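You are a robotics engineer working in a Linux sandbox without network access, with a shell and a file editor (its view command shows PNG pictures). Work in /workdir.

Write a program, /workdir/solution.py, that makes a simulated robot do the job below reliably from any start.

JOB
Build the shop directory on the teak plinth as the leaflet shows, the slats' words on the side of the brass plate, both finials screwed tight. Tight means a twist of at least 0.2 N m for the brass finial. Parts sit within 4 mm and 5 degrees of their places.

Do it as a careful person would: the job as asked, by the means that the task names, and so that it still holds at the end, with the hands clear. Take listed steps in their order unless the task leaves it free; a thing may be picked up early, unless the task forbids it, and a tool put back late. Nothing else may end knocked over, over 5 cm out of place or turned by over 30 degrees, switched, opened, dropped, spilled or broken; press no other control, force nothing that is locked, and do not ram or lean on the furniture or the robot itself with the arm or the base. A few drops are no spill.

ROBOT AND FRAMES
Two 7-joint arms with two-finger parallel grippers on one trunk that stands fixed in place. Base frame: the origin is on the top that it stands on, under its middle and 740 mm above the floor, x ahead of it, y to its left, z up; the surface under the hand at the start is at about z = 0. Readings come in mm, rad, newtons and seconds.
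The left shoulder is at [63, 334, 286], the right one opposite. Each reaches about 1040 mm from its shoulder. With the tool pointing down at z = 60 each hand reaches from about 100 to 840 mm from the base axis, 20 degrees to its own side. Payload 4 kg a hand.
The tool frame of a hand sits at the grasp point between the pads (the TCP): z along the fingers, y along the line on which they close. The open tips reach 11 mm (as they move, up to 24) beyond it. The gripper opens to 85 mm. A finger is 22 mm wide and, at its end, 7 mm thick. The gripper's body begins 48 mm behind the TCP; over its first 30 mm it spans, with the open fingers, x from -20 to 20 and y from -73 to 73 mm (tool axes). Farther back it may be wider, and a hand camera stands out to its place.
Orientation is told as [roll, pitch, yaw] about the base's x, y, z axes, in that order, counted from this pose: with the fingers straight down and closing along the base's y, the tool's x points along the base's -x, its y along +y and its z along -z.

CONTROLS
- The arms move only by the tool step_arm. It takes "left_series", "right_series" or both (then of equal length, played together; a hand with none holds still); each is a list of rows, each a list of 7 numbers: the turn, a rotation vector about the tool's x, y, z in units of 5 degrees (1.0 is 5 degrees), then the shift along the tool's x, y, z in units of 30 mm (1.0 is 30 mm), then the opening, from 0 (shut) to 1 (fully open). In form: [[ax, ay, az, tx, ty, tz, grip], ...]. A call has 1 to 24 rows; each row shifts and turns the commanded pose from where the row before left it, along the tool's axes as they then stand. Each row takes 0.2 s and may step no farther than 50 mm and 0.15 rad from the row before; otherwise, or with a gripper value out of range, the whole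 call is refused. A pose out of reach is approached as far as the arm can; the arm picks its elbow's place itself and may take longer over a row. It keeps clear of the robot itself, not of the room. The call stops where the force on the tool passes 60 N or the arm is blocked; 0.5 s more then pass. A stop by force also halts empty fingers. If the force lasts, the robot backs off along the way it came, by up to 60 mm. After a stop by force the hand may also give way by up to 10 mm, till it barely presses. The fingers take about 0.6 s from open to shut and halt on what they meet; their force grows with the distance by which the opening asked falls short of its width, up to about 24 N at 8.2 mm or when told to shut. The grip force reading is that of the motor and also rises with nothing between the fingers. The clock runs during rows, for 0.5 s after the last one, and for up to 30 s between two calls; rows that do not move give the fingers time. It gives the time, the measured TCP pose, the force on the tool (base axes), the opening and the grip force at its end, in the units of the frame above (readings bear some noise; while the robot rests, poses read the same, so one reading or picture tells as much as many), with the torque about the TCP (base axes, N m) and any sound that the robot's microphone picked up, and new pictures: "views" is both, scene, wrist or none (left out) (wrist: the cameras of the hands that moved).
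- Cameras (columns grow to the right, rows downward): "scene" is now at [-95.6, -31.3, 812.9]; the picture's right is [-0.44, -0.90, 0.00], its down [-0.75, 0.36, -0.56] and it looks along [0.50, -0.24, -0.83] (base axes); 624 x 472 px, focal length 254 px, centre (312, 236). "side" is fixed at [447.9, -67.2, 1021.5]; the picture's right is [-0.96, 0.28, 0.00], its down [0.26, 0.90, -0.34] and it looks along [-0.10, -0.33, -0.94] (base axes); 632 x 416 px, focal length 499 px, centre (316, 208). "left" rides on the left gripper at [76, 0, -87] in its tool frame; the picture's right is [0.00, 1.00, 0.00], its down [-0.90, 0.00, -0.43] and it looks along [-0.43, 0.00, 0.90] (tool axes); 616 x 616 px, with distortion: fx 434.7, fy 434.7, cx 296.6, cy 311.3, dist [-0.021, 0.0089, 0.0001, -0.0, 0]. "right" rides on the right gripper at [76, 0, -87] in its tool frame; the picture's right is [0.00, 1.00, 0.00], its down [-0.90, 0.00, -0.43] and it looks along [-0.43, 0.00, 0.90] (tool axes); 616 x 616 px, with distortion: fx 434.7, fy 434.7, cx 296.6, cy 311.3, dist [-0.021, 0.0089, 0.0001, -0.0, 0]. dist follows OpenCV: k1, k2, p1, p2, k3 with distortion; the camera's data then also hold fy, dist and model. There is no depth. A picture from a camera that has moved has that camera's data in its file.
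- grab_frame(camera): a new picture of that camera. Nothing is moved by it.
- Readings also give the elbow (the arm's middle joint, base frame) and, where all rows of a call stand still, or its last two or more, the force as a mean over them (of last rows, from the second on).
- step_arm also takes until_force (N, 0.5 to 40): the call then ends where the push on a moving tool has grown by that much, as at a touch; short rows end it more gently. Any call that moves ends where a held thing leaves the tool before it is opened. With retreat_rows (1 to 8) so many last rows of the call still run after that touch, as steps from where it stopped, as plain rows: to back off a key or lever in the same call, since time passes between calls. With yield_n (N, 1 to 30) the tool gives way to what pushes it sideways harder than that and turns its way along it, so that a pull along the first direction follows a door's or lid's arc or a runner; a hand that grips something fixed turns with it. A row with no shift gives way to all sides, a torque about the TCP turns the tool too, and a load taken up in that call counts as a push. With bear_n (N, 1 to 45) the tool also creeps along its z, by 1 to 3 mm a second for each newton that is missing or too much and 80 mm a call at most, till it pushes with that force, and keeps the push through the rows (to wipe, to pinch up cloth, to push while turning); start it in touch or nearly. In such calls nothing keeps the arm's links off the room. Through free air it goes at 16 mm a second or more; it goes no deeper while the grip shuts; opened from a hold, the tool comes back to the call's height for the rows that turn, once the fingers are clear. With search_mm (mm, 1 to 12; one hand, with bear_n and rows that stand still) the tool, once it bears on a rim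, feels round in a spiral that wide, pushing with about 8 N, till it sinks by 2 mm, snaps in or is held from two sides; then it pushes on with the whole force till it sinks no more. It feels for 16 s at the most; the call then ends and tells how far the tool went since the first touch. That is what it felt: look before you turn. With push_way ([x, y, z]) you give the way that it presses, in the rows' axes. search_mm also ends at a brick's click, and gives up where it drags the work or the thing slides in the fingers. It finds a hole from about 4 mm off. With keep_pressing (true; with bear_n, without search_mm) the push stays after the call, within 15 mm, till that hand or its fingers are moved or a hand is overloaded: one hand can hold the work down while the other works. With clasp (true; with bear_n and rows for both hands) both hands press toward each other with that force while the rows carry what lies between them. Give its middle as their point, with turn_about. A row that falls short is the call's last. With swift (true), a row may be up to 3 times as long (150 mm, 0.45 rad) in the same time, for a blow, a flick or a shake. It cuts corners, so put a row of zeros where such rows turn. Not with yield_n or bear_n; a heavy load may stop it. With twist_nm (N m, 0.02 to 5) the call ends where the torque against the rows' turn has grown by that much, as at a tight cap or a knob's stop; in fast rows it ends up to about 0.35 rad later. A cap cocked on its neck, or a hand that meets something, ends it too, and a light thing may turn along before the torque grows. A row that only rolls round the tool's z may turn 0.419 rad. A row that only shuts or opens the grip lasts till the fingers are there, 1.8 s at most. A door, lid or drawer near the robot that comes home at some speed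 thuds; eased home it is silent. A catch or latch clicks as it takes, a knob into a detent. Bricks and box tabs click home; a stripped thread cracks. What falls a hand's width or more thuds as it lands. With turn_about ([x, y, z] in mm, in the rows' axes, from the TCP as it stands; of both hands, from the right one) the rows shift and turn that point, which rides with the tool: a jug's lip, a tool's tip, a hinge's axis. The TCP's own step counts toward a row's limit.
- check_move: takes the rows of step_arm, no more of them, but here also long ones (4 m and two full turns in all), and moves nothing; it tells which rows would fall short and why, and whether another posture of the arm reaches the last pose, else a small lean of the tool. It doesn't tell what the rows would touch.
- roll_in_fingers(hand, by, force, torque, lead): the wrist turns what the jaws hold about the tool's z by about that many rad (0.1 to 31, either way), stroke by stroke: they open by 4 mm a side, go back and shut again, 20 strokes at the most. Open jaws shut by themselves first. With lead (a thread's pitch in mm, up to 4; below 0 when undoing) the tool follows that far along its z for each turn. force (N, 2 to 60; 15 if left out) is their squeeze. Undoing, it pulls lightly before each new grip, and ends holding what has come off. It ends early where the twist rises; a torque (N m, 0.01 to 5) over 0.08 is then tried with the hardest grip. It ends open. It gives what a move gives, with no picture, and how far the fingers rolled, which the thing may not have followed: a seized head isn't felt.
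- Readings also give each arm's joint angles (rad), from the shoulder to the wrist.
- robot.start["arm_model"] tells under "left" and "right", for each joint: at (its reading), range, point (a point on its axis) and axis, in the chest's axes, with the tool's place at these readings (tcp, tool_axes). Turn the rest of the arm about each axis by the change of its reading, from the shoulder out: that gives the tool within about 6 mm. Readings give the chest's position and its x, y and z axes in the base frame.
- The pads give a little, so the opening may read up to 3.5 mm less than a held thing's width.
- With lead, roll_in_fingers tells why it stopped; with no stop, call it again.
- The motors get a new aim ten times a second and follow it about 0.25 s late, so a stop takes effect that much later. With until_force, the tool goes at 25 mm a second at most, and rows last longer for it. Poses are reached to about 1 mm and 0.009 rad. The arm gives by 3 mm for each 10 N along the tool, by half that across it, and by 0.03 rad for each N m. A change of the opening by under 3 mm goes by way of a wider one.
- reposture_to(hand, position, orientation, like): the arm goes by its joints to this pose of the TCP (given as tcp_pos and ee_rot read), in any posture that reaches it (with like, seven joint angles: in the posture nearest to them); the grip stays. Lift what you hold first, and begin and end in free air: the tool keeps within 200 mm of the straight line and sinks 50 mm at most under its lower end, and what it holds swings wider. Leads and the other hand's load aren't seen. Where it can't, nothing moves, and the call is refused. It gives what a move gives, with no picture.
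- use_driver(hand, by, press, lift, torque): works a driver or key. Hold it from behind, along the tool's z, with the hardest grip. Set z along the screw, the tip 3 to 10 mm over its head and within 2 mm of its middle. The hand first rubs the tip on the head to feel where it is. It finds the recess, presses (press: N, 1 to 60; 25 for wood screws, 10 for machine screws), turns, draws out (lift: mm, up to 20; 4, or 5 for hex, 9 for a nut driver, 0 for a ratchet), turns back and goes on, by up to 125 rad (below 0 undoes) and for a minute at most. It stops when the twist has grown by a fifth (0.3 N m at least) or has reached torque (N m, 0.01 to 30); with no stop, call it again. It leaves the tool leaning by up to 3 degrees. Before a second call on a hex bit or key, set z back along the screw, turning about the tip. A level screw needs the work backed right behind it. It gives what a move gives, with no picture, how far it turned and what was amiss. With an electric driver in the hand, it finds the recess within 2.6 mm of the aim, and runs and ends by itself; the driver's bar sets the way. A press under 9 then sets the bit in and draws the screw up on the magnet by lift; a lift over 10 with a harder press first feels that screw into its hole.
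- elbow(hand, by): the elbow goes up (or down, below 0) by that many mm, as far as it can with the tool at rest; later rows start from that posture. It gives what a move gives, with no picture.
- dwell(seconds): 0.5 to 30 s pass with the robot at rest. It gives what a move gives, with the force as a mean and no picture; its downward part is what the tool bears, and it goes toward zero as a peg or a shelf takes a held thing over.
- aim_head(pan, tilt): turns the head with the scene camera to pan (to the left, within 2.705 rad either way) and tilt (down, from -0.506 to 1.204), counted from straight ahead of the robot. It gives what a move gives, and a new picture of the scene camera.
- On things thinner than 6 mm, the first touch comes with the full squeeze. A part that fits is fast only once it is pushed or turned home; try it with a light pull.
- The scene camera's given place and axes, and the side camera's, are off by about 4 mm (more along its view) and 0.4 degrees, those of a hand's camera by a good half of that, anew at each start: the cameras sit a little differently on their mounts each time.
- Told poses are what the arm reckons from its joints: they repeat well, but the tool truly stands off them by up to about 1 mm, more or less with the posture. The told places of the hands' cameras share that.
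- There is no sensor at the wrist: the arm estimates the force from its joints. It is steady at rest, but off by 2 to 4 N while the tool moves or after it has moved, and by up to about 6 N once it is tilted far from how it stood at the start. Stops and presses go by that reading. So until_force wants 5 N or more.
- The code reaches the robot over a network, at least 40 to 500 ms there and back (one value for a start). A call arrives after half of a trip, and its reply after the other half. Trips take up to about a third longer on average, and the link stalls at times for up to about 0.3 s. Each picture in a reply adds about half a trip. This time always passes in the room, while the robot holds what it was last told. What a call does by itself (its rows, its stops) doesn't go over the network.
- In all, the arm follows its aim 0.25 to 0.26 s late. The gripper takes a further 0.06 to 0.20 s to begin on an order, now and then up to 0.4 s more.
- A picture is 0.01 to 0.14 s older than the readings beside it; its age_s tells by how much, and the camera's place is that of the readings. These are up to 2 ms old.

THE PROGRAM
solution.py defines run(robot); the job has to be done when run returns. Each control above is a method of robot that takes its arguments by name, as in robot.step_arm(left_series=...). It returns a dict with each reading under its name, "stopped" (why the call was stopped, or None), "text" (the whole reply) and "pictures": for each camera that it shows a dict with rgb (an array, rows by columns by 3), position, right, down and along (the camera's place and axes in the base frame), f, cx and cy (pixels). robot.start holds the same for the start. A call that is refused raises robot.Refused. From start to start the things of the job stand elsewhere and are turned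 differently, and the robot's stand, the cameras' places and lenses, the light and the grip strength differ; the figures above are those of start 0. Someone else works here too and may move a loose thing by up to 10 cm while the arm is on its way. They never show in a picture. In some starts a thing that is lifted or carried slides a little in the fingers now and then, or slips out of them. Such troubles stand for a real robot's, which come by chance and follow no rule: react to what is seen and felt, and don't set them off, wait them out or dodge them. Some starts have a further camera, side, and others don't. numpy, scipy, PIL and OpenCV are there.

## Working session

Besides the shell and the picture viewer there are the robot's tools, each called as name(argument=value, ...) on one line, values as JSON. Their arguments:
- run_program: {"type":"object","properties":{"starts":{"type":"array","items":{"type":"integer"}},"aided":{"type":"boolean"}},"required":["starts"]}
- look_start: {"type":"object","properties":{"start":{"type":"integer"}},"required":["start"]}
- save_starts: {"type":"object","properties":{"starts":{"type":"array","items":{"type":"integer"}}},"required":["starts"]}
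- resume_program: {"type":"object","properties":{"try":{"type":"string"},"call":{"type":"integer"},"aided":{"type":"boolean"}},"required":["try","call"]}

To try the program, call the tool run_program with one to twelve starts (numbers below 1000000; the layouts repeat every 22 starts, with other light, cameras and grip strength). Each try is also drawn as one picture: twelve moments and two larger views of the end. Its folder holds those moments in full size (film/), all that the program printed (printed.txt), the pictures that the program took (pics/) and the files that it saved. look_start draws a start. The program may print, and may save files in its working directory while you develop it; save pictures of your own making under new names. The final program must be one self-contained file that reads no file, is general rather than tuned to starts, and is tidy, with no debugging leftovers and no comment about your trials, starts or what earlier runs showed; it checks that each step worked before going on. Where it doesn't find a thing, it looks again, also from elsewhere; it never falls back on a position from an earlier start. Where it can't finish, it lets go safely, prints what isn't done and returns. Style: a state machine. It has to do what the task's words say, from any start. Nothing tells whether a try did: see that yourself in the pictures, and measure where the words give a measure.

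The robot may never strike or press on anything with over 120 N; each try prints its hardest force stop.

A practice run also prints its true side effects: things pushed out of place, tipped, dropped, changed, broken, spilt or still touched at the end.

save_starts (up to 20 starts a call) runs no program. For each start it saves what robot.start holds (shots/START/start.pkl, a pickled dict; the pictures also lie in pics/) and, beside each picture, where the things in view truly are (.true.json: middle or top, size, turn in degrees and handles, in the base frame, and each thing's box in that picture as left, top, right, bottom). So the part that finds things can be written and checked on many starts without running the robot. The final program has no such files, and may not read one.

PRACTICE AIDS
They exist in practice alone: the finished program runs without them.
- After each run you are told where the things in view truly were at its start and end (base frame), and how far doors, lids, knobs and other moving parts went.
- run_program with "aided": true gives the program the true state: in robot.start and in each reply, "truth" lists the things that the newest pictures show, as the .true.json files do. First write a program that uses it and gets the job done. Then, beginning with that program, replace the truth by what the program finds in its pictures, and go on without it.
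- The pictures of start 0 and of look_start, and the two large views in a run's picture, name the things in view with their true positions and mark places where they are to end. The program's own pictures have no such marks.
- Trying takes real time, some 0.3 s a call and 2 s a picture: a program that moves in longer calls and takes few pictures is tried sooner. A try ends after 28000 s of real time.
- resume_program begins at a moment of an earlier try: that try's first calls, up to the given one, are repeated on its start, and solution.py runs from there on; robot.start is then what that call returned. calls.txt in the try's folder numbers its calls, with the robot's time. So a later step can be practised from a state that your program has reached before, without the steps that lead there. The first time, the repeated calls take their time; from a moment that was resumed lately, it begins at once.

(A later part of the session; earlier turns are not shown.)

View /workdir/tmp/m.png

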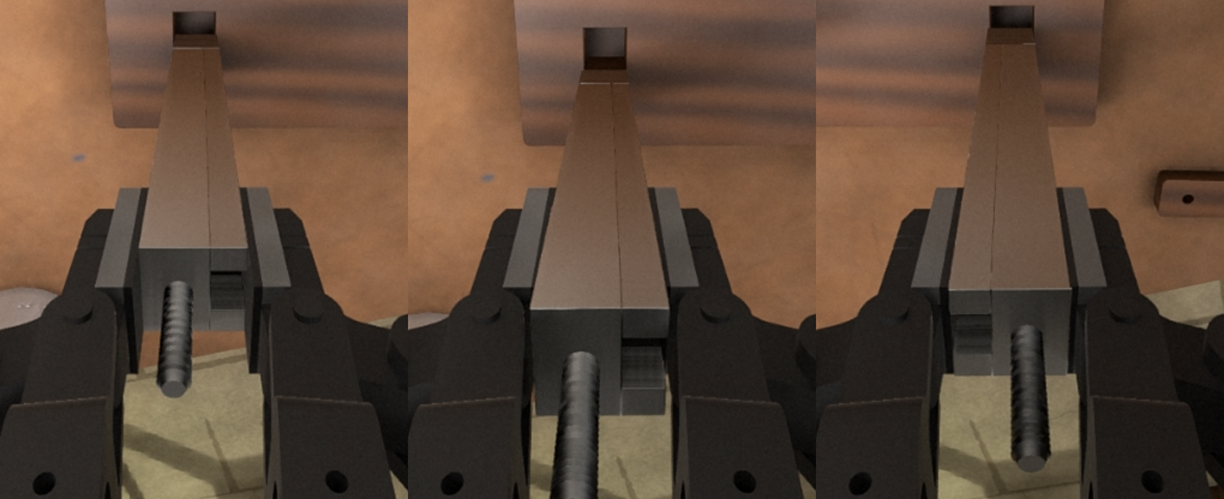

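```bash
cd /workdir && ls && wc -l src/*.py && cat build.sh
```

```text
__pycache__
base.py
build.sh
calib_fit.py
dbg.py
dev.py
ex.py
ex_lib.py
ex_railfin.py
ex_slats.py
exlib.py
explore1.py
leafchk.py
mkres.py
mont.py
old
pics
quiet.py
runs
shots
solution.py
src
start0
summ.py
t1.py
t10.py
t11.py
t12.py
t13.py
t2.py
t3.py
t4.py
t5.py
t6.py
t7.py
t8.py
t9.py
tmp
viz.py
  136 src/a_geom.py
  222 src/b_view.py
   81 src/c_hand.py
  116 src/d_find.py
  329 src/e_parts.py
  108 src/f_room.py
  178 src/g_arm.py
  351 src/h_work.py
  255 src/i_job.py
 1776 total
# usage: build.sh [extra files...]
cat src/*.py dbg.py "$@" > solution.py; python -m py_compile solution.py
```

```bash
cd /workdir && cat src/a_geom.py src/b_view.py src/c_hand.py src/d_find.py
```

```text
import copy
import enum
import functools
import itertools
import math

import cv2
import numpy as np
from scipy.ndimage import maximum_filter1d
from scipy.spatial.transform import Rotation

# ---------------------------------------------------------------- geometry

UP = np.array([0.0, 0.0, 1.0])
TOOL_DOWN = np.diag([-1.0, 1.0, -1.0])


def vec(*values):
    return np.array(values, float)


def norm(v):
    return float(np.linalg.norm(v))


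def unit(v):
    return np.asarray(v, float) / norm(v)


def wrap(angle, period=2 * math.pi):
    return (angle + period / 2) % period - period / 2


def heading(v):
    return math.atan2(v[1], v[0])


def direction(yaw):
    return vec(math.cos(yaw), math.sin(yaw), 0)


def at_height(point, z):
    return vec(point[0], point[1], z)


def angle_between(a, b):
    return math.acos(max(-1.0, min(1.0, float(np.dot(a, b)) / (norm(a) * norm(b)))))


def turn(rotvec):
    return cv2.Rodrigues(np.array(rotvec, float))[0]


def turn_onto(a, b):
    """The smallest turn that lays the direction a along b."""
    axis = np.cross(a, b)
    if norm(axis) < 1e-6:
        axis = np.cross(a, np.roll(a, 1) * [1, 2, 3])
    return turn(unit(axis) * angle_between(a, b))


def rotvec_of(matrix):
    return Rotation.from_matrix(matrix).as_rotvec()


class Pose:
    """A rigid frame: origin p in mm and axes R as columns."""

    def __init__(self, p=(0, 0, 0), R=None):
        self.p = np.array(p, float)
        self.R = np.eye(3) if R is None else np.array(R, float)

    @staticmethod
    def upright(p, yaw):
        return Pose(p, turn(UP * yaw))

    def __matmul__(self, other):
        if isinstance(other, Pose):
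            return Pose(self.p + self.R @ other.p, self.R @ other.R)
        return np.asarray(other, float) @ self.R.T + self.p

    def inverse(self):
        return Pose(-self.R.T @ self.p, self.R.T)

    def shifted(self, by):
        return Pose(self.p + by, self.R)

    def nudged(self, step):
        """Moved by a shift (mm) and a rotation vector, both along its own axes."""
        return self @ Pose(step[:3], turn(step[3:]))

    def turned(self, rotvec, about):
        """Turned by a rotation vector about a point, both in the parent frame."""
        R = turn(rotvec)
        return Pose(about + R @ (self.p - about), R @ self.R)

    def toward(self, other, share):
        return Pose(self.p + share * (other.p - self.p), turn(share * rotvec_of(other.R @ self.R.T)) @ self.R)

    def backed(self, by):
        """Drawn back along its own z."""
        return self.shifted(-by * self.R[:, 2])

    def angle_to(self, other):
        return math.acos(max(-1.0, min(1.0, (np.sum(self.R * other.R) - 1) / 2)))

    @property
    def top(self):
        """The one of its six axis directions that points most nearly up."""
        axis = np.abs(self.R[2]).argmax()
        return np.eye(3)[axis] * np.sign(self.R[2, axis])

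    @property
    def tilt(self):
        return angle_between(self.R @ self.top, UP)

    def levelled(self):
        return Pose(self.p, turn_onto(self.R @ self.top, UP) @ self.R)

    @property
    def yaw(self):
        return heading(self.R[:, 0])

    @property
    def lean(self):
        """For a tool: how far its fingers point from straight down."""
        return angle_between(self.R[:, 2], -UP)


def tool_down(p, side, lean=0.0):
    """A tool pose with the fingers down and the camera toward the heading side.

    A positive lean swings the wrist away from the camera, which then looks more steeply down.
    """
    return Pose(p, turn(UP * (side + math.pi)) @ TOOL_DOWN @ turn([0, lean, 0]))


# ---------------------------------------------------------------- pictures

CAMERA_TILT = math.asin(0.4304)
CAMERA_MOUNT = Pose([76, 0, -87], np.array([
    [0, 1, 0],
    [-math.cos(CAMERA_TILT), 0, -math.sin(CAMERA_TILT)],
    [-math.sin(CAMERA_TILT), 0, math.cos(CAMERA_TILT)]]).T)

TABLE_HUE = vec(0.31, -0.32)


def above(value, edge, blur=0.03):
    return np.clip((value - edge) / (2 * blur) + 0.5, 0, 1)


def hue_and_level(rgb):
    """The logarithms of red and blue against green, and of green itself."""
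    level = np.log(cv2.GaussianBlur(rgb, (0, 0), 0.9) + 4)
    return level[..., [0, 2]] - level[..., 1:2], level[..., 1]


def commonest_hue(hues, guess, reach):
    bins = np.arange(-reach, reach + 0.005, 0.01)
    counts = cv2.GaussianBlur(np.histogram2d(*(hues - guess).T, (bins, bins))[0], (0, 0), 1.5)
    if counts.sum() <= 0.08 * len(hues):
        return guess
    return guess + bins[list(np.unravel_index(counts.argmax(), counts.shape))] + 0.005


def colour_maps(rgb, free, table_hue):
    """How much each pixel looks like each colour, from 0 to 1. The table serves as the grey card."""
    hue, level = hue_and_level(rgb)
    hue = hue - commonest_hue(hue[free > 0], table_hue, 0.04)
    bare = 1 - above(np.linalg.norm(hue, axis=2), 0.06, 0.015)
    light = level - np.median(level[bare * free >= min(0.5, (bare * free).max())])
    red, blue = hue[..., 0] + TABLE_HUE[0], hue[..., 1] + TABLE_HUE[1]
    grey = 1 - above(np.hypot(red - 0.02, blue), 0.15)
    maps = {
        "bare": bare,
        "grey": grey,
        "white": grey * above(light, 0.1, 0.2),
        "black": grey * (1 - above(light, 0.35, 0.1)),
        "red": above(red, 0.36) * above(blue, -0.2),
        "yellow": above(-blue, 0.45) * (1 - above(red, 0.3)),
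        "green": above(-red, 0.1) * (1 - above(blue, 0.0)),
        "blue": above(blue, 0.13) * (1 - above(red, 0.05)),
        "brass": above(-blue - 0.6 * red, 0.38, 0.05) * above(red, 0.05),
        "teak": np.maximum(above(blue, -0.27) * above(-blue, 0.04) * above(red, 0.16) * (1 - above(red, 0.38)),
                           above(red, 0.42) * above(-blue, 0.25) * above(-light, 0.4, 0.1)),
        "pine": above(-hue[..., 0], 0.04, 0.015) * above(hue[..., 0], -0.14) * (1 - above(abs(hue[..., 1]), 0.12)),
        "light": light,
    }
    return {name: np.asarray(image, np.float32) for name, image in maps.items()}


class View:
    """A picture with its camera. A hand camera's view also knows the tool's pose."""

    def __init__(self, picture, mount=None, opening=None, table_hue=TABLE_HUE):
        self.table_hue = table_hue
        self.rgb = np.asarray(picture["rgb"], np.float32)[..., :3]
        axes = np.array([picture["right"], picture["down"], picture["along"]], float).T
        self.camera = Pose(picture["position"], turn(rotvec_of(axes)))
        self.focal = vec(picture["f"], picture.get("fy", picture["f"]))
        self.centre = vec(picture["cx"], picture["cy"])
        self.dist = np.array(picture.get("dist", np.zeros(5)), float)
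        self.tone = cv2.GaussianBlur(np.log(self.rgb + 20), (0, 0), 0.6)
        self.free = np.ones(self.rgb.shape[:2], np.float32)
        if mount is not None:
            self.tool = self.camera @ CAMERA_MOUNT.inverse()
            self.camera = self.tool @ mount
            if opening is not None:
                for corners in finger_hulls(opening):
                    self.hide(self.tool @ corners)

    def maps(self):
        return colour_maps(self.rgb, self.free, self.table_hue)

    def project(self, points):
        local = (np.asarray(points, float) - self.camera.p) @ self.camera.R
        xy = local[..., :2] / np.maximum(local[..., 2:], 1e-3)
        r2 = np.minimum((xy ** 2).sum(-1, keepdims=True), 4.0)
        return self.centre + self.focal * xy * (1 + self.dist[0] * r2 + self.dist[1] * r2 ** 2)

    def ray(self, pixel):
        bent = (np.asarray(pixel, float) - self.centre) / self.focal
        xy = bent
        for _ in range(3):
            r2 = xy @ xy
            xy = bent / (1 + self.dist[0] * r2 + self.dist[1] * r2 ** 2)
        return unit(self.camera.R @ [xy[0], xy[1], 1])

    def on_level(self, pixel, z):
        ray = self.ray(pixel)
        return self.camera.p + ray * (z - self.camera.p[2]) / ray[2]

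    def hide(self, corners):
        """Leaves out of all measurements what a convex body covers."""
        pixels = np.clip(self.project(corners), -5000, 5000).astype(np.int32)
        cv2.fillConvexPoly(self.free, cv2.convexHull(pixels), 0.0)

    def sample(self, image, pixels):
        pixels = np.clip(pixels, -5000, 5000).astype(np.float32)
        grid = pixels.reshape(-1, pixels.shape[-2], 2)
        values = cv2.remap(image, grid[..., 0], grid[..., 1], cv2.INTER_LINEAR)
        return values.reshape(pixels.shape[:-1] + image.shape[2:])

    def read(self, colour, points):
        """A colour map's values at points in the room, and which of these are in sight."""
        pixels = self.project(points)
        return self.sample(self.maps[colour], pixels), self.sample(self.free, pixels) > 0.99


class Edges:
    """Straight edges of a part, cut into pieces of a few points each."""

    POINTS = 6

    def __init__(self, segments, piece=8.0, dark=0):
        """Each segment is (start, end), followed by the normals of the faces that may show it.

        With dark = 1 the picture is known to get darker along the last normal, with -1 lighter.
        """
        points, along, faces = [], [], []
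        for start, end, *normals in segments:
            start, end = np.array(start, float), np.array(end, float)
            count = max(1, round(norm(end - start) / piece))
            share = (np.arange(count * self.POINTS) + 0.5) / (count * self.POINTS)
            points.append((start + share[:, None] * (end - start)).reshape(count, self.POINTS, 3))
            along += [unit(end - start)] * count
            faces += [[normals[0], normals[-1]] if normals else np.zeros((2, 3))] * count
        self.points = np.concatenate(points)
        self.along = np.array(along)
        self.faces = np.array(faces, float)
        self.darker = dark * self.faces[:, 1]

    def __add__(self, other):
        both = copy.copy(self)
        for name in ("points", "along", "faces", "darker"):
            setattr(both, name, np.concatenate([getattr(self, name), getattr(other, name)]))
        return both

    def facing(self, eye):
        sight = eye - self.points.mean(1)
        sight /= np.linalg.norm(sight, axis=1, keepdims=True)
        return (np.einsum("nkj,nj->nk", self.faces, sight).max(1) > 0.03) | ~self.faces.any((1, 2))


def edge_profiles(view, edges, pose, reach):
    """For each piece in sight: its index, its normal in the picture and the contrast along that."""
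    points = pose @ edges.points
    pixels = view.project(points)
    along, darker = (view.project(points.mean(1) + 0.1 * way @ pose.R.T) - view.project(points.mean(1))
                     for way in (edges.along, edges.darker))
    normal = along[:, ::-1] * [1, -1] / (np.linalg.norm(along, axis=1, keepdims=True) + 1e-9)
    shown = (view.sample(view.free, pixels).min(1) > 0.99) & edges.facing(pose.inverse() @ view.camera.p)
    index = np.flatnonzero(shown)
    offsets = np.arange(-2 * round(reach) - 4, 2 * round(reach) + 5) / 2
    if not len(index):
        return index, normal[index], offsets[2:-2], np.zeros((0, len(offsets) - 4))
    probes = pixels[index, :, None] + normal[index, None, None] * offsets[:, None]
    profile = view.sample(view.tone, probes).mean(1)
    usable = view.sample(view.free, probes).min(1) > 0.99
    step = profile[:, 4:] - profile[:, :-4]
    right_way = np.sign((darker * normal).sum(1))[index, None] * step.sum(2) <= 0
    contrast = np.linalg.norm(step, axis=2) * (usable[:, 4:] & usable[:, :-4] & right_way)
    return index, normal[index], offsets[2:-2], contrast


def edge_score(view, edges, pose, reach=1, full=0.25):
    """How well a picture bears out the edges at a pose, from 0 to 1."""
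    index, _, _, contrast = edge_profiles(view, edges, pose, reach)
    if len(index) < 4:
        return 0.0
    return float(np.tanh(contrast.max(1) / full).mean())


def fit_edges(views, edges, pose, sigma, reaches=(6, 4, 2, 2), faint=0.04):
    """Pulls a pose onto the edges in the pictures.

    sigma tells how far each of the six freedoms (along the part's axes) may go; 0 locks it.
    Returns the pose and the share of the pieces in sight that lie on an edge.
    """
    sigma = np.array(sigma, float)
    loose = np.flatnonzero(sigma)
    basis = np.eye(6)[:, loose] * sigma[loose]
    state = np.zeros(len(loose))
    middles = edges.points.mean(1)
    share = 0.0
    for reach in reaches:
        current = pose.nudged(basis @ state)
        slopes, gaps, weights = [], [], []
        for view in views:
            index, normal, offsets, contrast = edge_profiles(view, edges, current, reach)
            if not len(index):
                continue
            inner = contrast[:, 1:-1]
            peaks = (inner >= contrast[:, :-2]) & (inner >= contrast[:, 2:])
            appeal = np.sqrt(inner) * peaks * np.exp(-0.5 * (offsets[1:-1] / reach) ** 2)
            best = appeal.argmax(1) + 1
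            before, top, after = (contrast[np.arange(len(index)), best + k] for k in (-1, 0, 1))
            found = (appeal.max(1) > 0) & (top > faint)
            gaps.append(offsets[best] + 0.25 * (after - before) / (2 * top - before - after + 1e-6) * found)
            weights.append(found * np.tanh(top / (4 * faint)))
            here = view.project(current @ middles[index])
            slopes.append(np.stack([
                ((view.project(pose.nudged(basis @ (state + 0.01 * e)) @ middles[index]) - here)
                 * normal).sum(1) / 0.01 for e in np.eye(len(loose))], 1))
        if not gaps:
            return pose, 0.0
        slopes, gaps, weights = np.concatenate(slopes), np.concatenate(gaps), np.concatenate(weights)
        step = np.zeros(len(loose))
        for scale in np.geomspace(reach, max(0.5, reach / 6), 8):
            trust = weights / (1 + ((gaps - slopes @ step) / scale) ** 2) ** 2 / 0.5 ** 2
            step = np.linalg.solve(slopes.T @ (slopes * trust[:, None]) + np.eye(len(loose)),
                                   slopes.T @ (trust * gaps) - state)
        state += step
        share = float(((np.abs(gaps - slopes @ step) < 1.0) & (weights > 0)).mean())
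    return pose.nudged(basis @ state), share


# ---------------------------------------------------------------- the gripper as its camera sees it

FULL_OPENING = 85.2


def box(xs, ys, zs):
    return np.array(list(itertools.product(xs, ys, zs)), float)


def tip_reach(opening):
    """How far the fingertips stand beyond the TCP."""
    return float(np.interp(opening, [0, 22, 45, 65, FULL_OPENING], [24, 23.8, 21.8, 17.8, 10.6]))


def finger_hulls(opening):
    """Convex bodies, in the tool frame, that cover the gripper with a small margin."""
    tip, gap = tip_reach(opening), opening / 2
    hulls = [box([-22, 22], [-40, 40], [-48, -80])]
    for side in (-1, 1):
        hulls.append(box([-12, 12], [side * (gap - 0.8), side * (gap + 8)], [tip + 0.5, tip - 40]))
        hulls.append(box([-9, 9], [side * (gap + 6), side * (gap + 15)], [tip - 4, tip - 45]))
        hulls.append(np.vstack([box([-20, 20], [side * (gap + 1), side * (gap + 30)], [tip - 38]),
                                box([-20, 20], [side * 3, side * 75], [-75])]))
    return hulls


def pad_edges():
    """The edges of the fully open pads, in the tool frame."""
    segments = []
    for side in (-1, 1):
        face, rubber, back = (side * (FULL_OPENING / 2 + depth) for depth in (0, 1.37, 6.48))
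        segments += [((7, face, 10.64), (-7, face, 10.64)),
                     ((-11, face, 4), (-11, face, -19)),
                     ((11, back, 3), (11, back, -25)),
                     ((11, rubber, 6), (11, rubber, -25)),
                     ((8.43, rubber, 10.64), (8.43, back - side * 0.5, 10.64)),
                     ((11, rubber + side * 0.6, -26.9), (11, back - side * 0.5, -26.9))]
    return Edges(segments, 4)


def find_mount(picture):
    """The camera's true place on its hand, from a picture of the open pads, or None."""
    view, pads = View(picture, CAMERA_MOUNT), pad_edges()
    shifts = itertools.product(np.arange(-7.5, 8, 1.5), np.arange(-6, 6.5, 1.0), np.arange(-10, 11, 2.0))
    guesses = sorted((view.tool.nudged(vec(*shift, 0, 0, 0)) for shift in shifts),
                     key=lambda tool: -edge_score(view, pads, tool, 1.5))
    fits = [fit_edges([view], pads, tool, [3, 3, 3, 0.004, 0.004, 0.004], (5, 3, 2, 2, 2))
            for tool in guesses[:8]]
    tool, share = max(fits, key=lambda fit: fit[1])
    return tool.inverse() @ view.camera if share > 0.85 else None


def find_table_hue(pictures, mount):
    """The hue of the table in front of the trunk, as this camera renders it."""
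    spots = box(np.arange(120, 450, 6), np.arange(-480, 0, 6), [0])
    hues = []
    for picture in pictures:
        view = View(picture, mount, FULL_OPENING)
        pixels = view.project(spots)
        hues.append(view.sample(hue_and_level(view.rgb)[0], pixels)[view.sample(view.free, pixels) > 0.99])
    return commonest_hue(np.concatenate(hues), TABLE_HUE, 0.6)


@functools.lru_cache(maxsize=None)
def hand_points(opening):
    """Points on the hand and wrist, in the tool frame, for judging clearances."""
    tip, gap = tip_reach(opening), opening / 2
    points = []
    for side in (-1, 1):
        points += [box([-9, 0, 9], [side * gap, side * (gap + 7)], [tip]),
                   box([-11, 0, 11], [side * gap, side * (gap + 7)], [tip - 5, tip - 14]),
                   box([-11, 11], [side * gap, side * (gap + 15)], [tip - 24, tip - 36]),
                   box([-20, 0, 20], [side * (gap + 10), side * (gap + 28)], [tip - 48]),
                   box([-20, 0, 20], [side * 12, side * 38, side * max(63, gap + 31)], [-48, -75])]
    points += [box([-51, -35], [-20, 0, 20], [-82, -118]),
               box([62, 80, 98], [-22, 0, 22], [-82, -113]),
               box([87], [-45, 0, 45], [-135, -162])]
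    points += [[vec(0, 0, -height) + 46 * direction(k * math.pi / 4) for k in range(8)]
               for height in range(115, 370, 50)]
    return np.vstack(points)


# ---------------------------------------------------------------- finding things by their colour


def level_grid(centre, radius, cell, z):
    steps = np.arange(-round(radius / cell), round(radius / cell) + 1) * cell
    return np.stack(np.meshgrid(centre[0] + steps, centre[1] + steps, [z]), -1)[:, :, 0]


def plan_view(views, colour, grid):
    """A colour's mean over the views at each point of the grid."""
    total, count = np.zeros((2, *grid.shape[:-1]), np.float32)
    for view in views:
        value, shown = view.read(colour, grid)
        total += value * shown
        count += shown
    return total / np.maximum(count, 1)


def find_patches(views, colour, length, width, z, centre, radius, allowed, count=3):
    """The places and headings on a level where a rectangle of that colour stands out best."""
    cell, border = (5.0, 15.0) if width > 50 else (2.5, 10.0)
    grid = level_grid(centre, radius + length / 2 + border, cell, z)
    image = plan_view(views, colour, grid)
    size, middle = image.shape, (len(image) - 1) / 2
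    along, across, strip = (2 * round(side / cell / 2 - 0.4) + 1 for side in (length, width, border))
    best, headings = np.full(size, -1, np.float32), np.zeros(size)
    for yaw in np.arange(0, math.pi, min(0.5, 1.1 * min(width, 25) / length)) if length > width else (0, 0.5, 1):
        spin = cv2.getRotationMatrix2D((middle, middle), math.degrees(yaw), 1)
        level = cv2.warpAffine(image, spin, size)
        sides, ends = cv2.blur(level, (along, strip)), cv2.blur(level, (strip, across))
        score = cv2.blur(level, (along, across)) - 0.4 * sum(
            np.roll(sides, s * ((across + strip) // 2 + 2), 0) + np.roll(ends, s * ((along + strip) // 2 + 2), 1)
            for s in (-1, 1))
        score = cv2.warpAffine(score, spin, size, flags=cv2.WARP_INVERSE_MAP)
        headings[score > best] = yaw
        best = np.maximum(best, score)
    best[~allowed(grid) | (np.linalg.norm((grid - centre)[..., :2], axis=2) > radius)] = -1
    patches = []
    for _ in range(count):
        row, column = np.unravel_index(best.argmax(), size)
        if best[row, column] > 0.12:
            patches.append((grid[row, column], headings[row, column]))
        cv2.circle(best, (int(column), int(row)), round(max(0.2 * length, 20) / cell), -1, -1)
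    return patches


def cover(view, thing, pose, rim_width=0):
    """The pixels in sight that a thing would cover, or those of a rim around it, and their window."""
    outlines = [np.clip(view.project(points), -2000, 2000) for points in thing.bodies(pose)]
    pixels = np.vstack(outlines)
    low = np.clip(pixels.min(0) - 2 * rim_width - 1, 0, view.free.shape[::-1]).astype(int)
    high = np.clip(pixels.max(0) + 2 * rim_width + 2, 0, view.free.shape[::-1]).astype(int)
    window = np.s_[low[1]:high[1], low[0]:high[0]]
    mask = np.zeros(view.free[window].shape, np.uint8)
    if mask.size:
        for outline in outlines:
            cv2.fillConvexPoly(mask, cv2.convexHull(np.round((outline - low) * 16).astype(np.int32)), 1, shift=4)
        if rim_width:
            inner = cv2.dilate(mask, np.ones((3, 3), np.uint8), iterations=rim_width)
            mask = cv2.dilate(inner, np.ones((3, 3), np.uint8), iterations=rim_width) - inner
    return mask * view.free[window], window


def evidence(views, thing, pose):
    """Pixels of the right colour that the thing would cover, less those of other colours."""
    total = 0.0
    for view in views:
        mask, window = cover(view, thing, pose)
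        total += float((mask * (view.maps[thing.colour][window] - 0.4)).sum())
    return total


def likeness(views, thing, pose):
    """The share of the thing that shows its colour, less the share of its surroundings that does."""
    shares = []
    for rim_width in (0, 4):
        covers = [(view, *cover(view, thing, pose, rim_width)) for view in views]
        shares.append(sum(float((mask * view.maps[thing.colour][window]).sum()) for view, mask, window in covers)
                      / (sum(float(mask.sum()) for _, mask, _ in covers) + 30))
    return shares[0] - shares[1]


def climb(merit, pose, moves, rounds=7):
    """Shifts and turns a pose, by shrinking moves in the room's axes, to where its merit is highest."""
    best, chance = merit(pose), np.random.default_rng(0)
    for scale in np.geomspace(1, 0.06, rounds):
        mixed = np.linalg.qr(chance.normal(size=(len(moves),) * 2))[0] @ moves
        for move in np.vstack([moves, mixed]) * scale:
            for sign in (1, -1):
                start = best
                for _ in range(6):
                    trial = pose.turned(sign * move[3:], pose.p).shifted(sign * move[:3])
                    score = merit(trial)
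                    if score <= best:
                        break
                    pose, best = trial, score
                if best > start:
                    break
    return pose, best


def candidates(views, thing, centre, radius, room):
    """The poses in which the thing might be resting, the likeliest first."""
    relief, found = room.relief(without=[thing]), []
    for attitude, floor in thing.rests:
        length, width, lift = thing.patch(attitude)
        z = floor + thing.half_height(attitude) + lift
        allowed = lambda grid: room.could_rest(relief, grid, floor)
        for place, yaw in find_patches(views, thing.colour, length, width, z, centre, radius, allowed):
            pose = thing.resting(place, yaw, attitude, floor)
            pose, _ = climb(functools.partial(evidence, views, thing), pose, thing.moves(pose), 3)
            if not room.taken(thing, pose):
                found.append((likeness(views, thing, pose), pose))
    return [pose for score, pose in sorted(found, key=lambda entry: -entry[0]) if score > 0.12]
```

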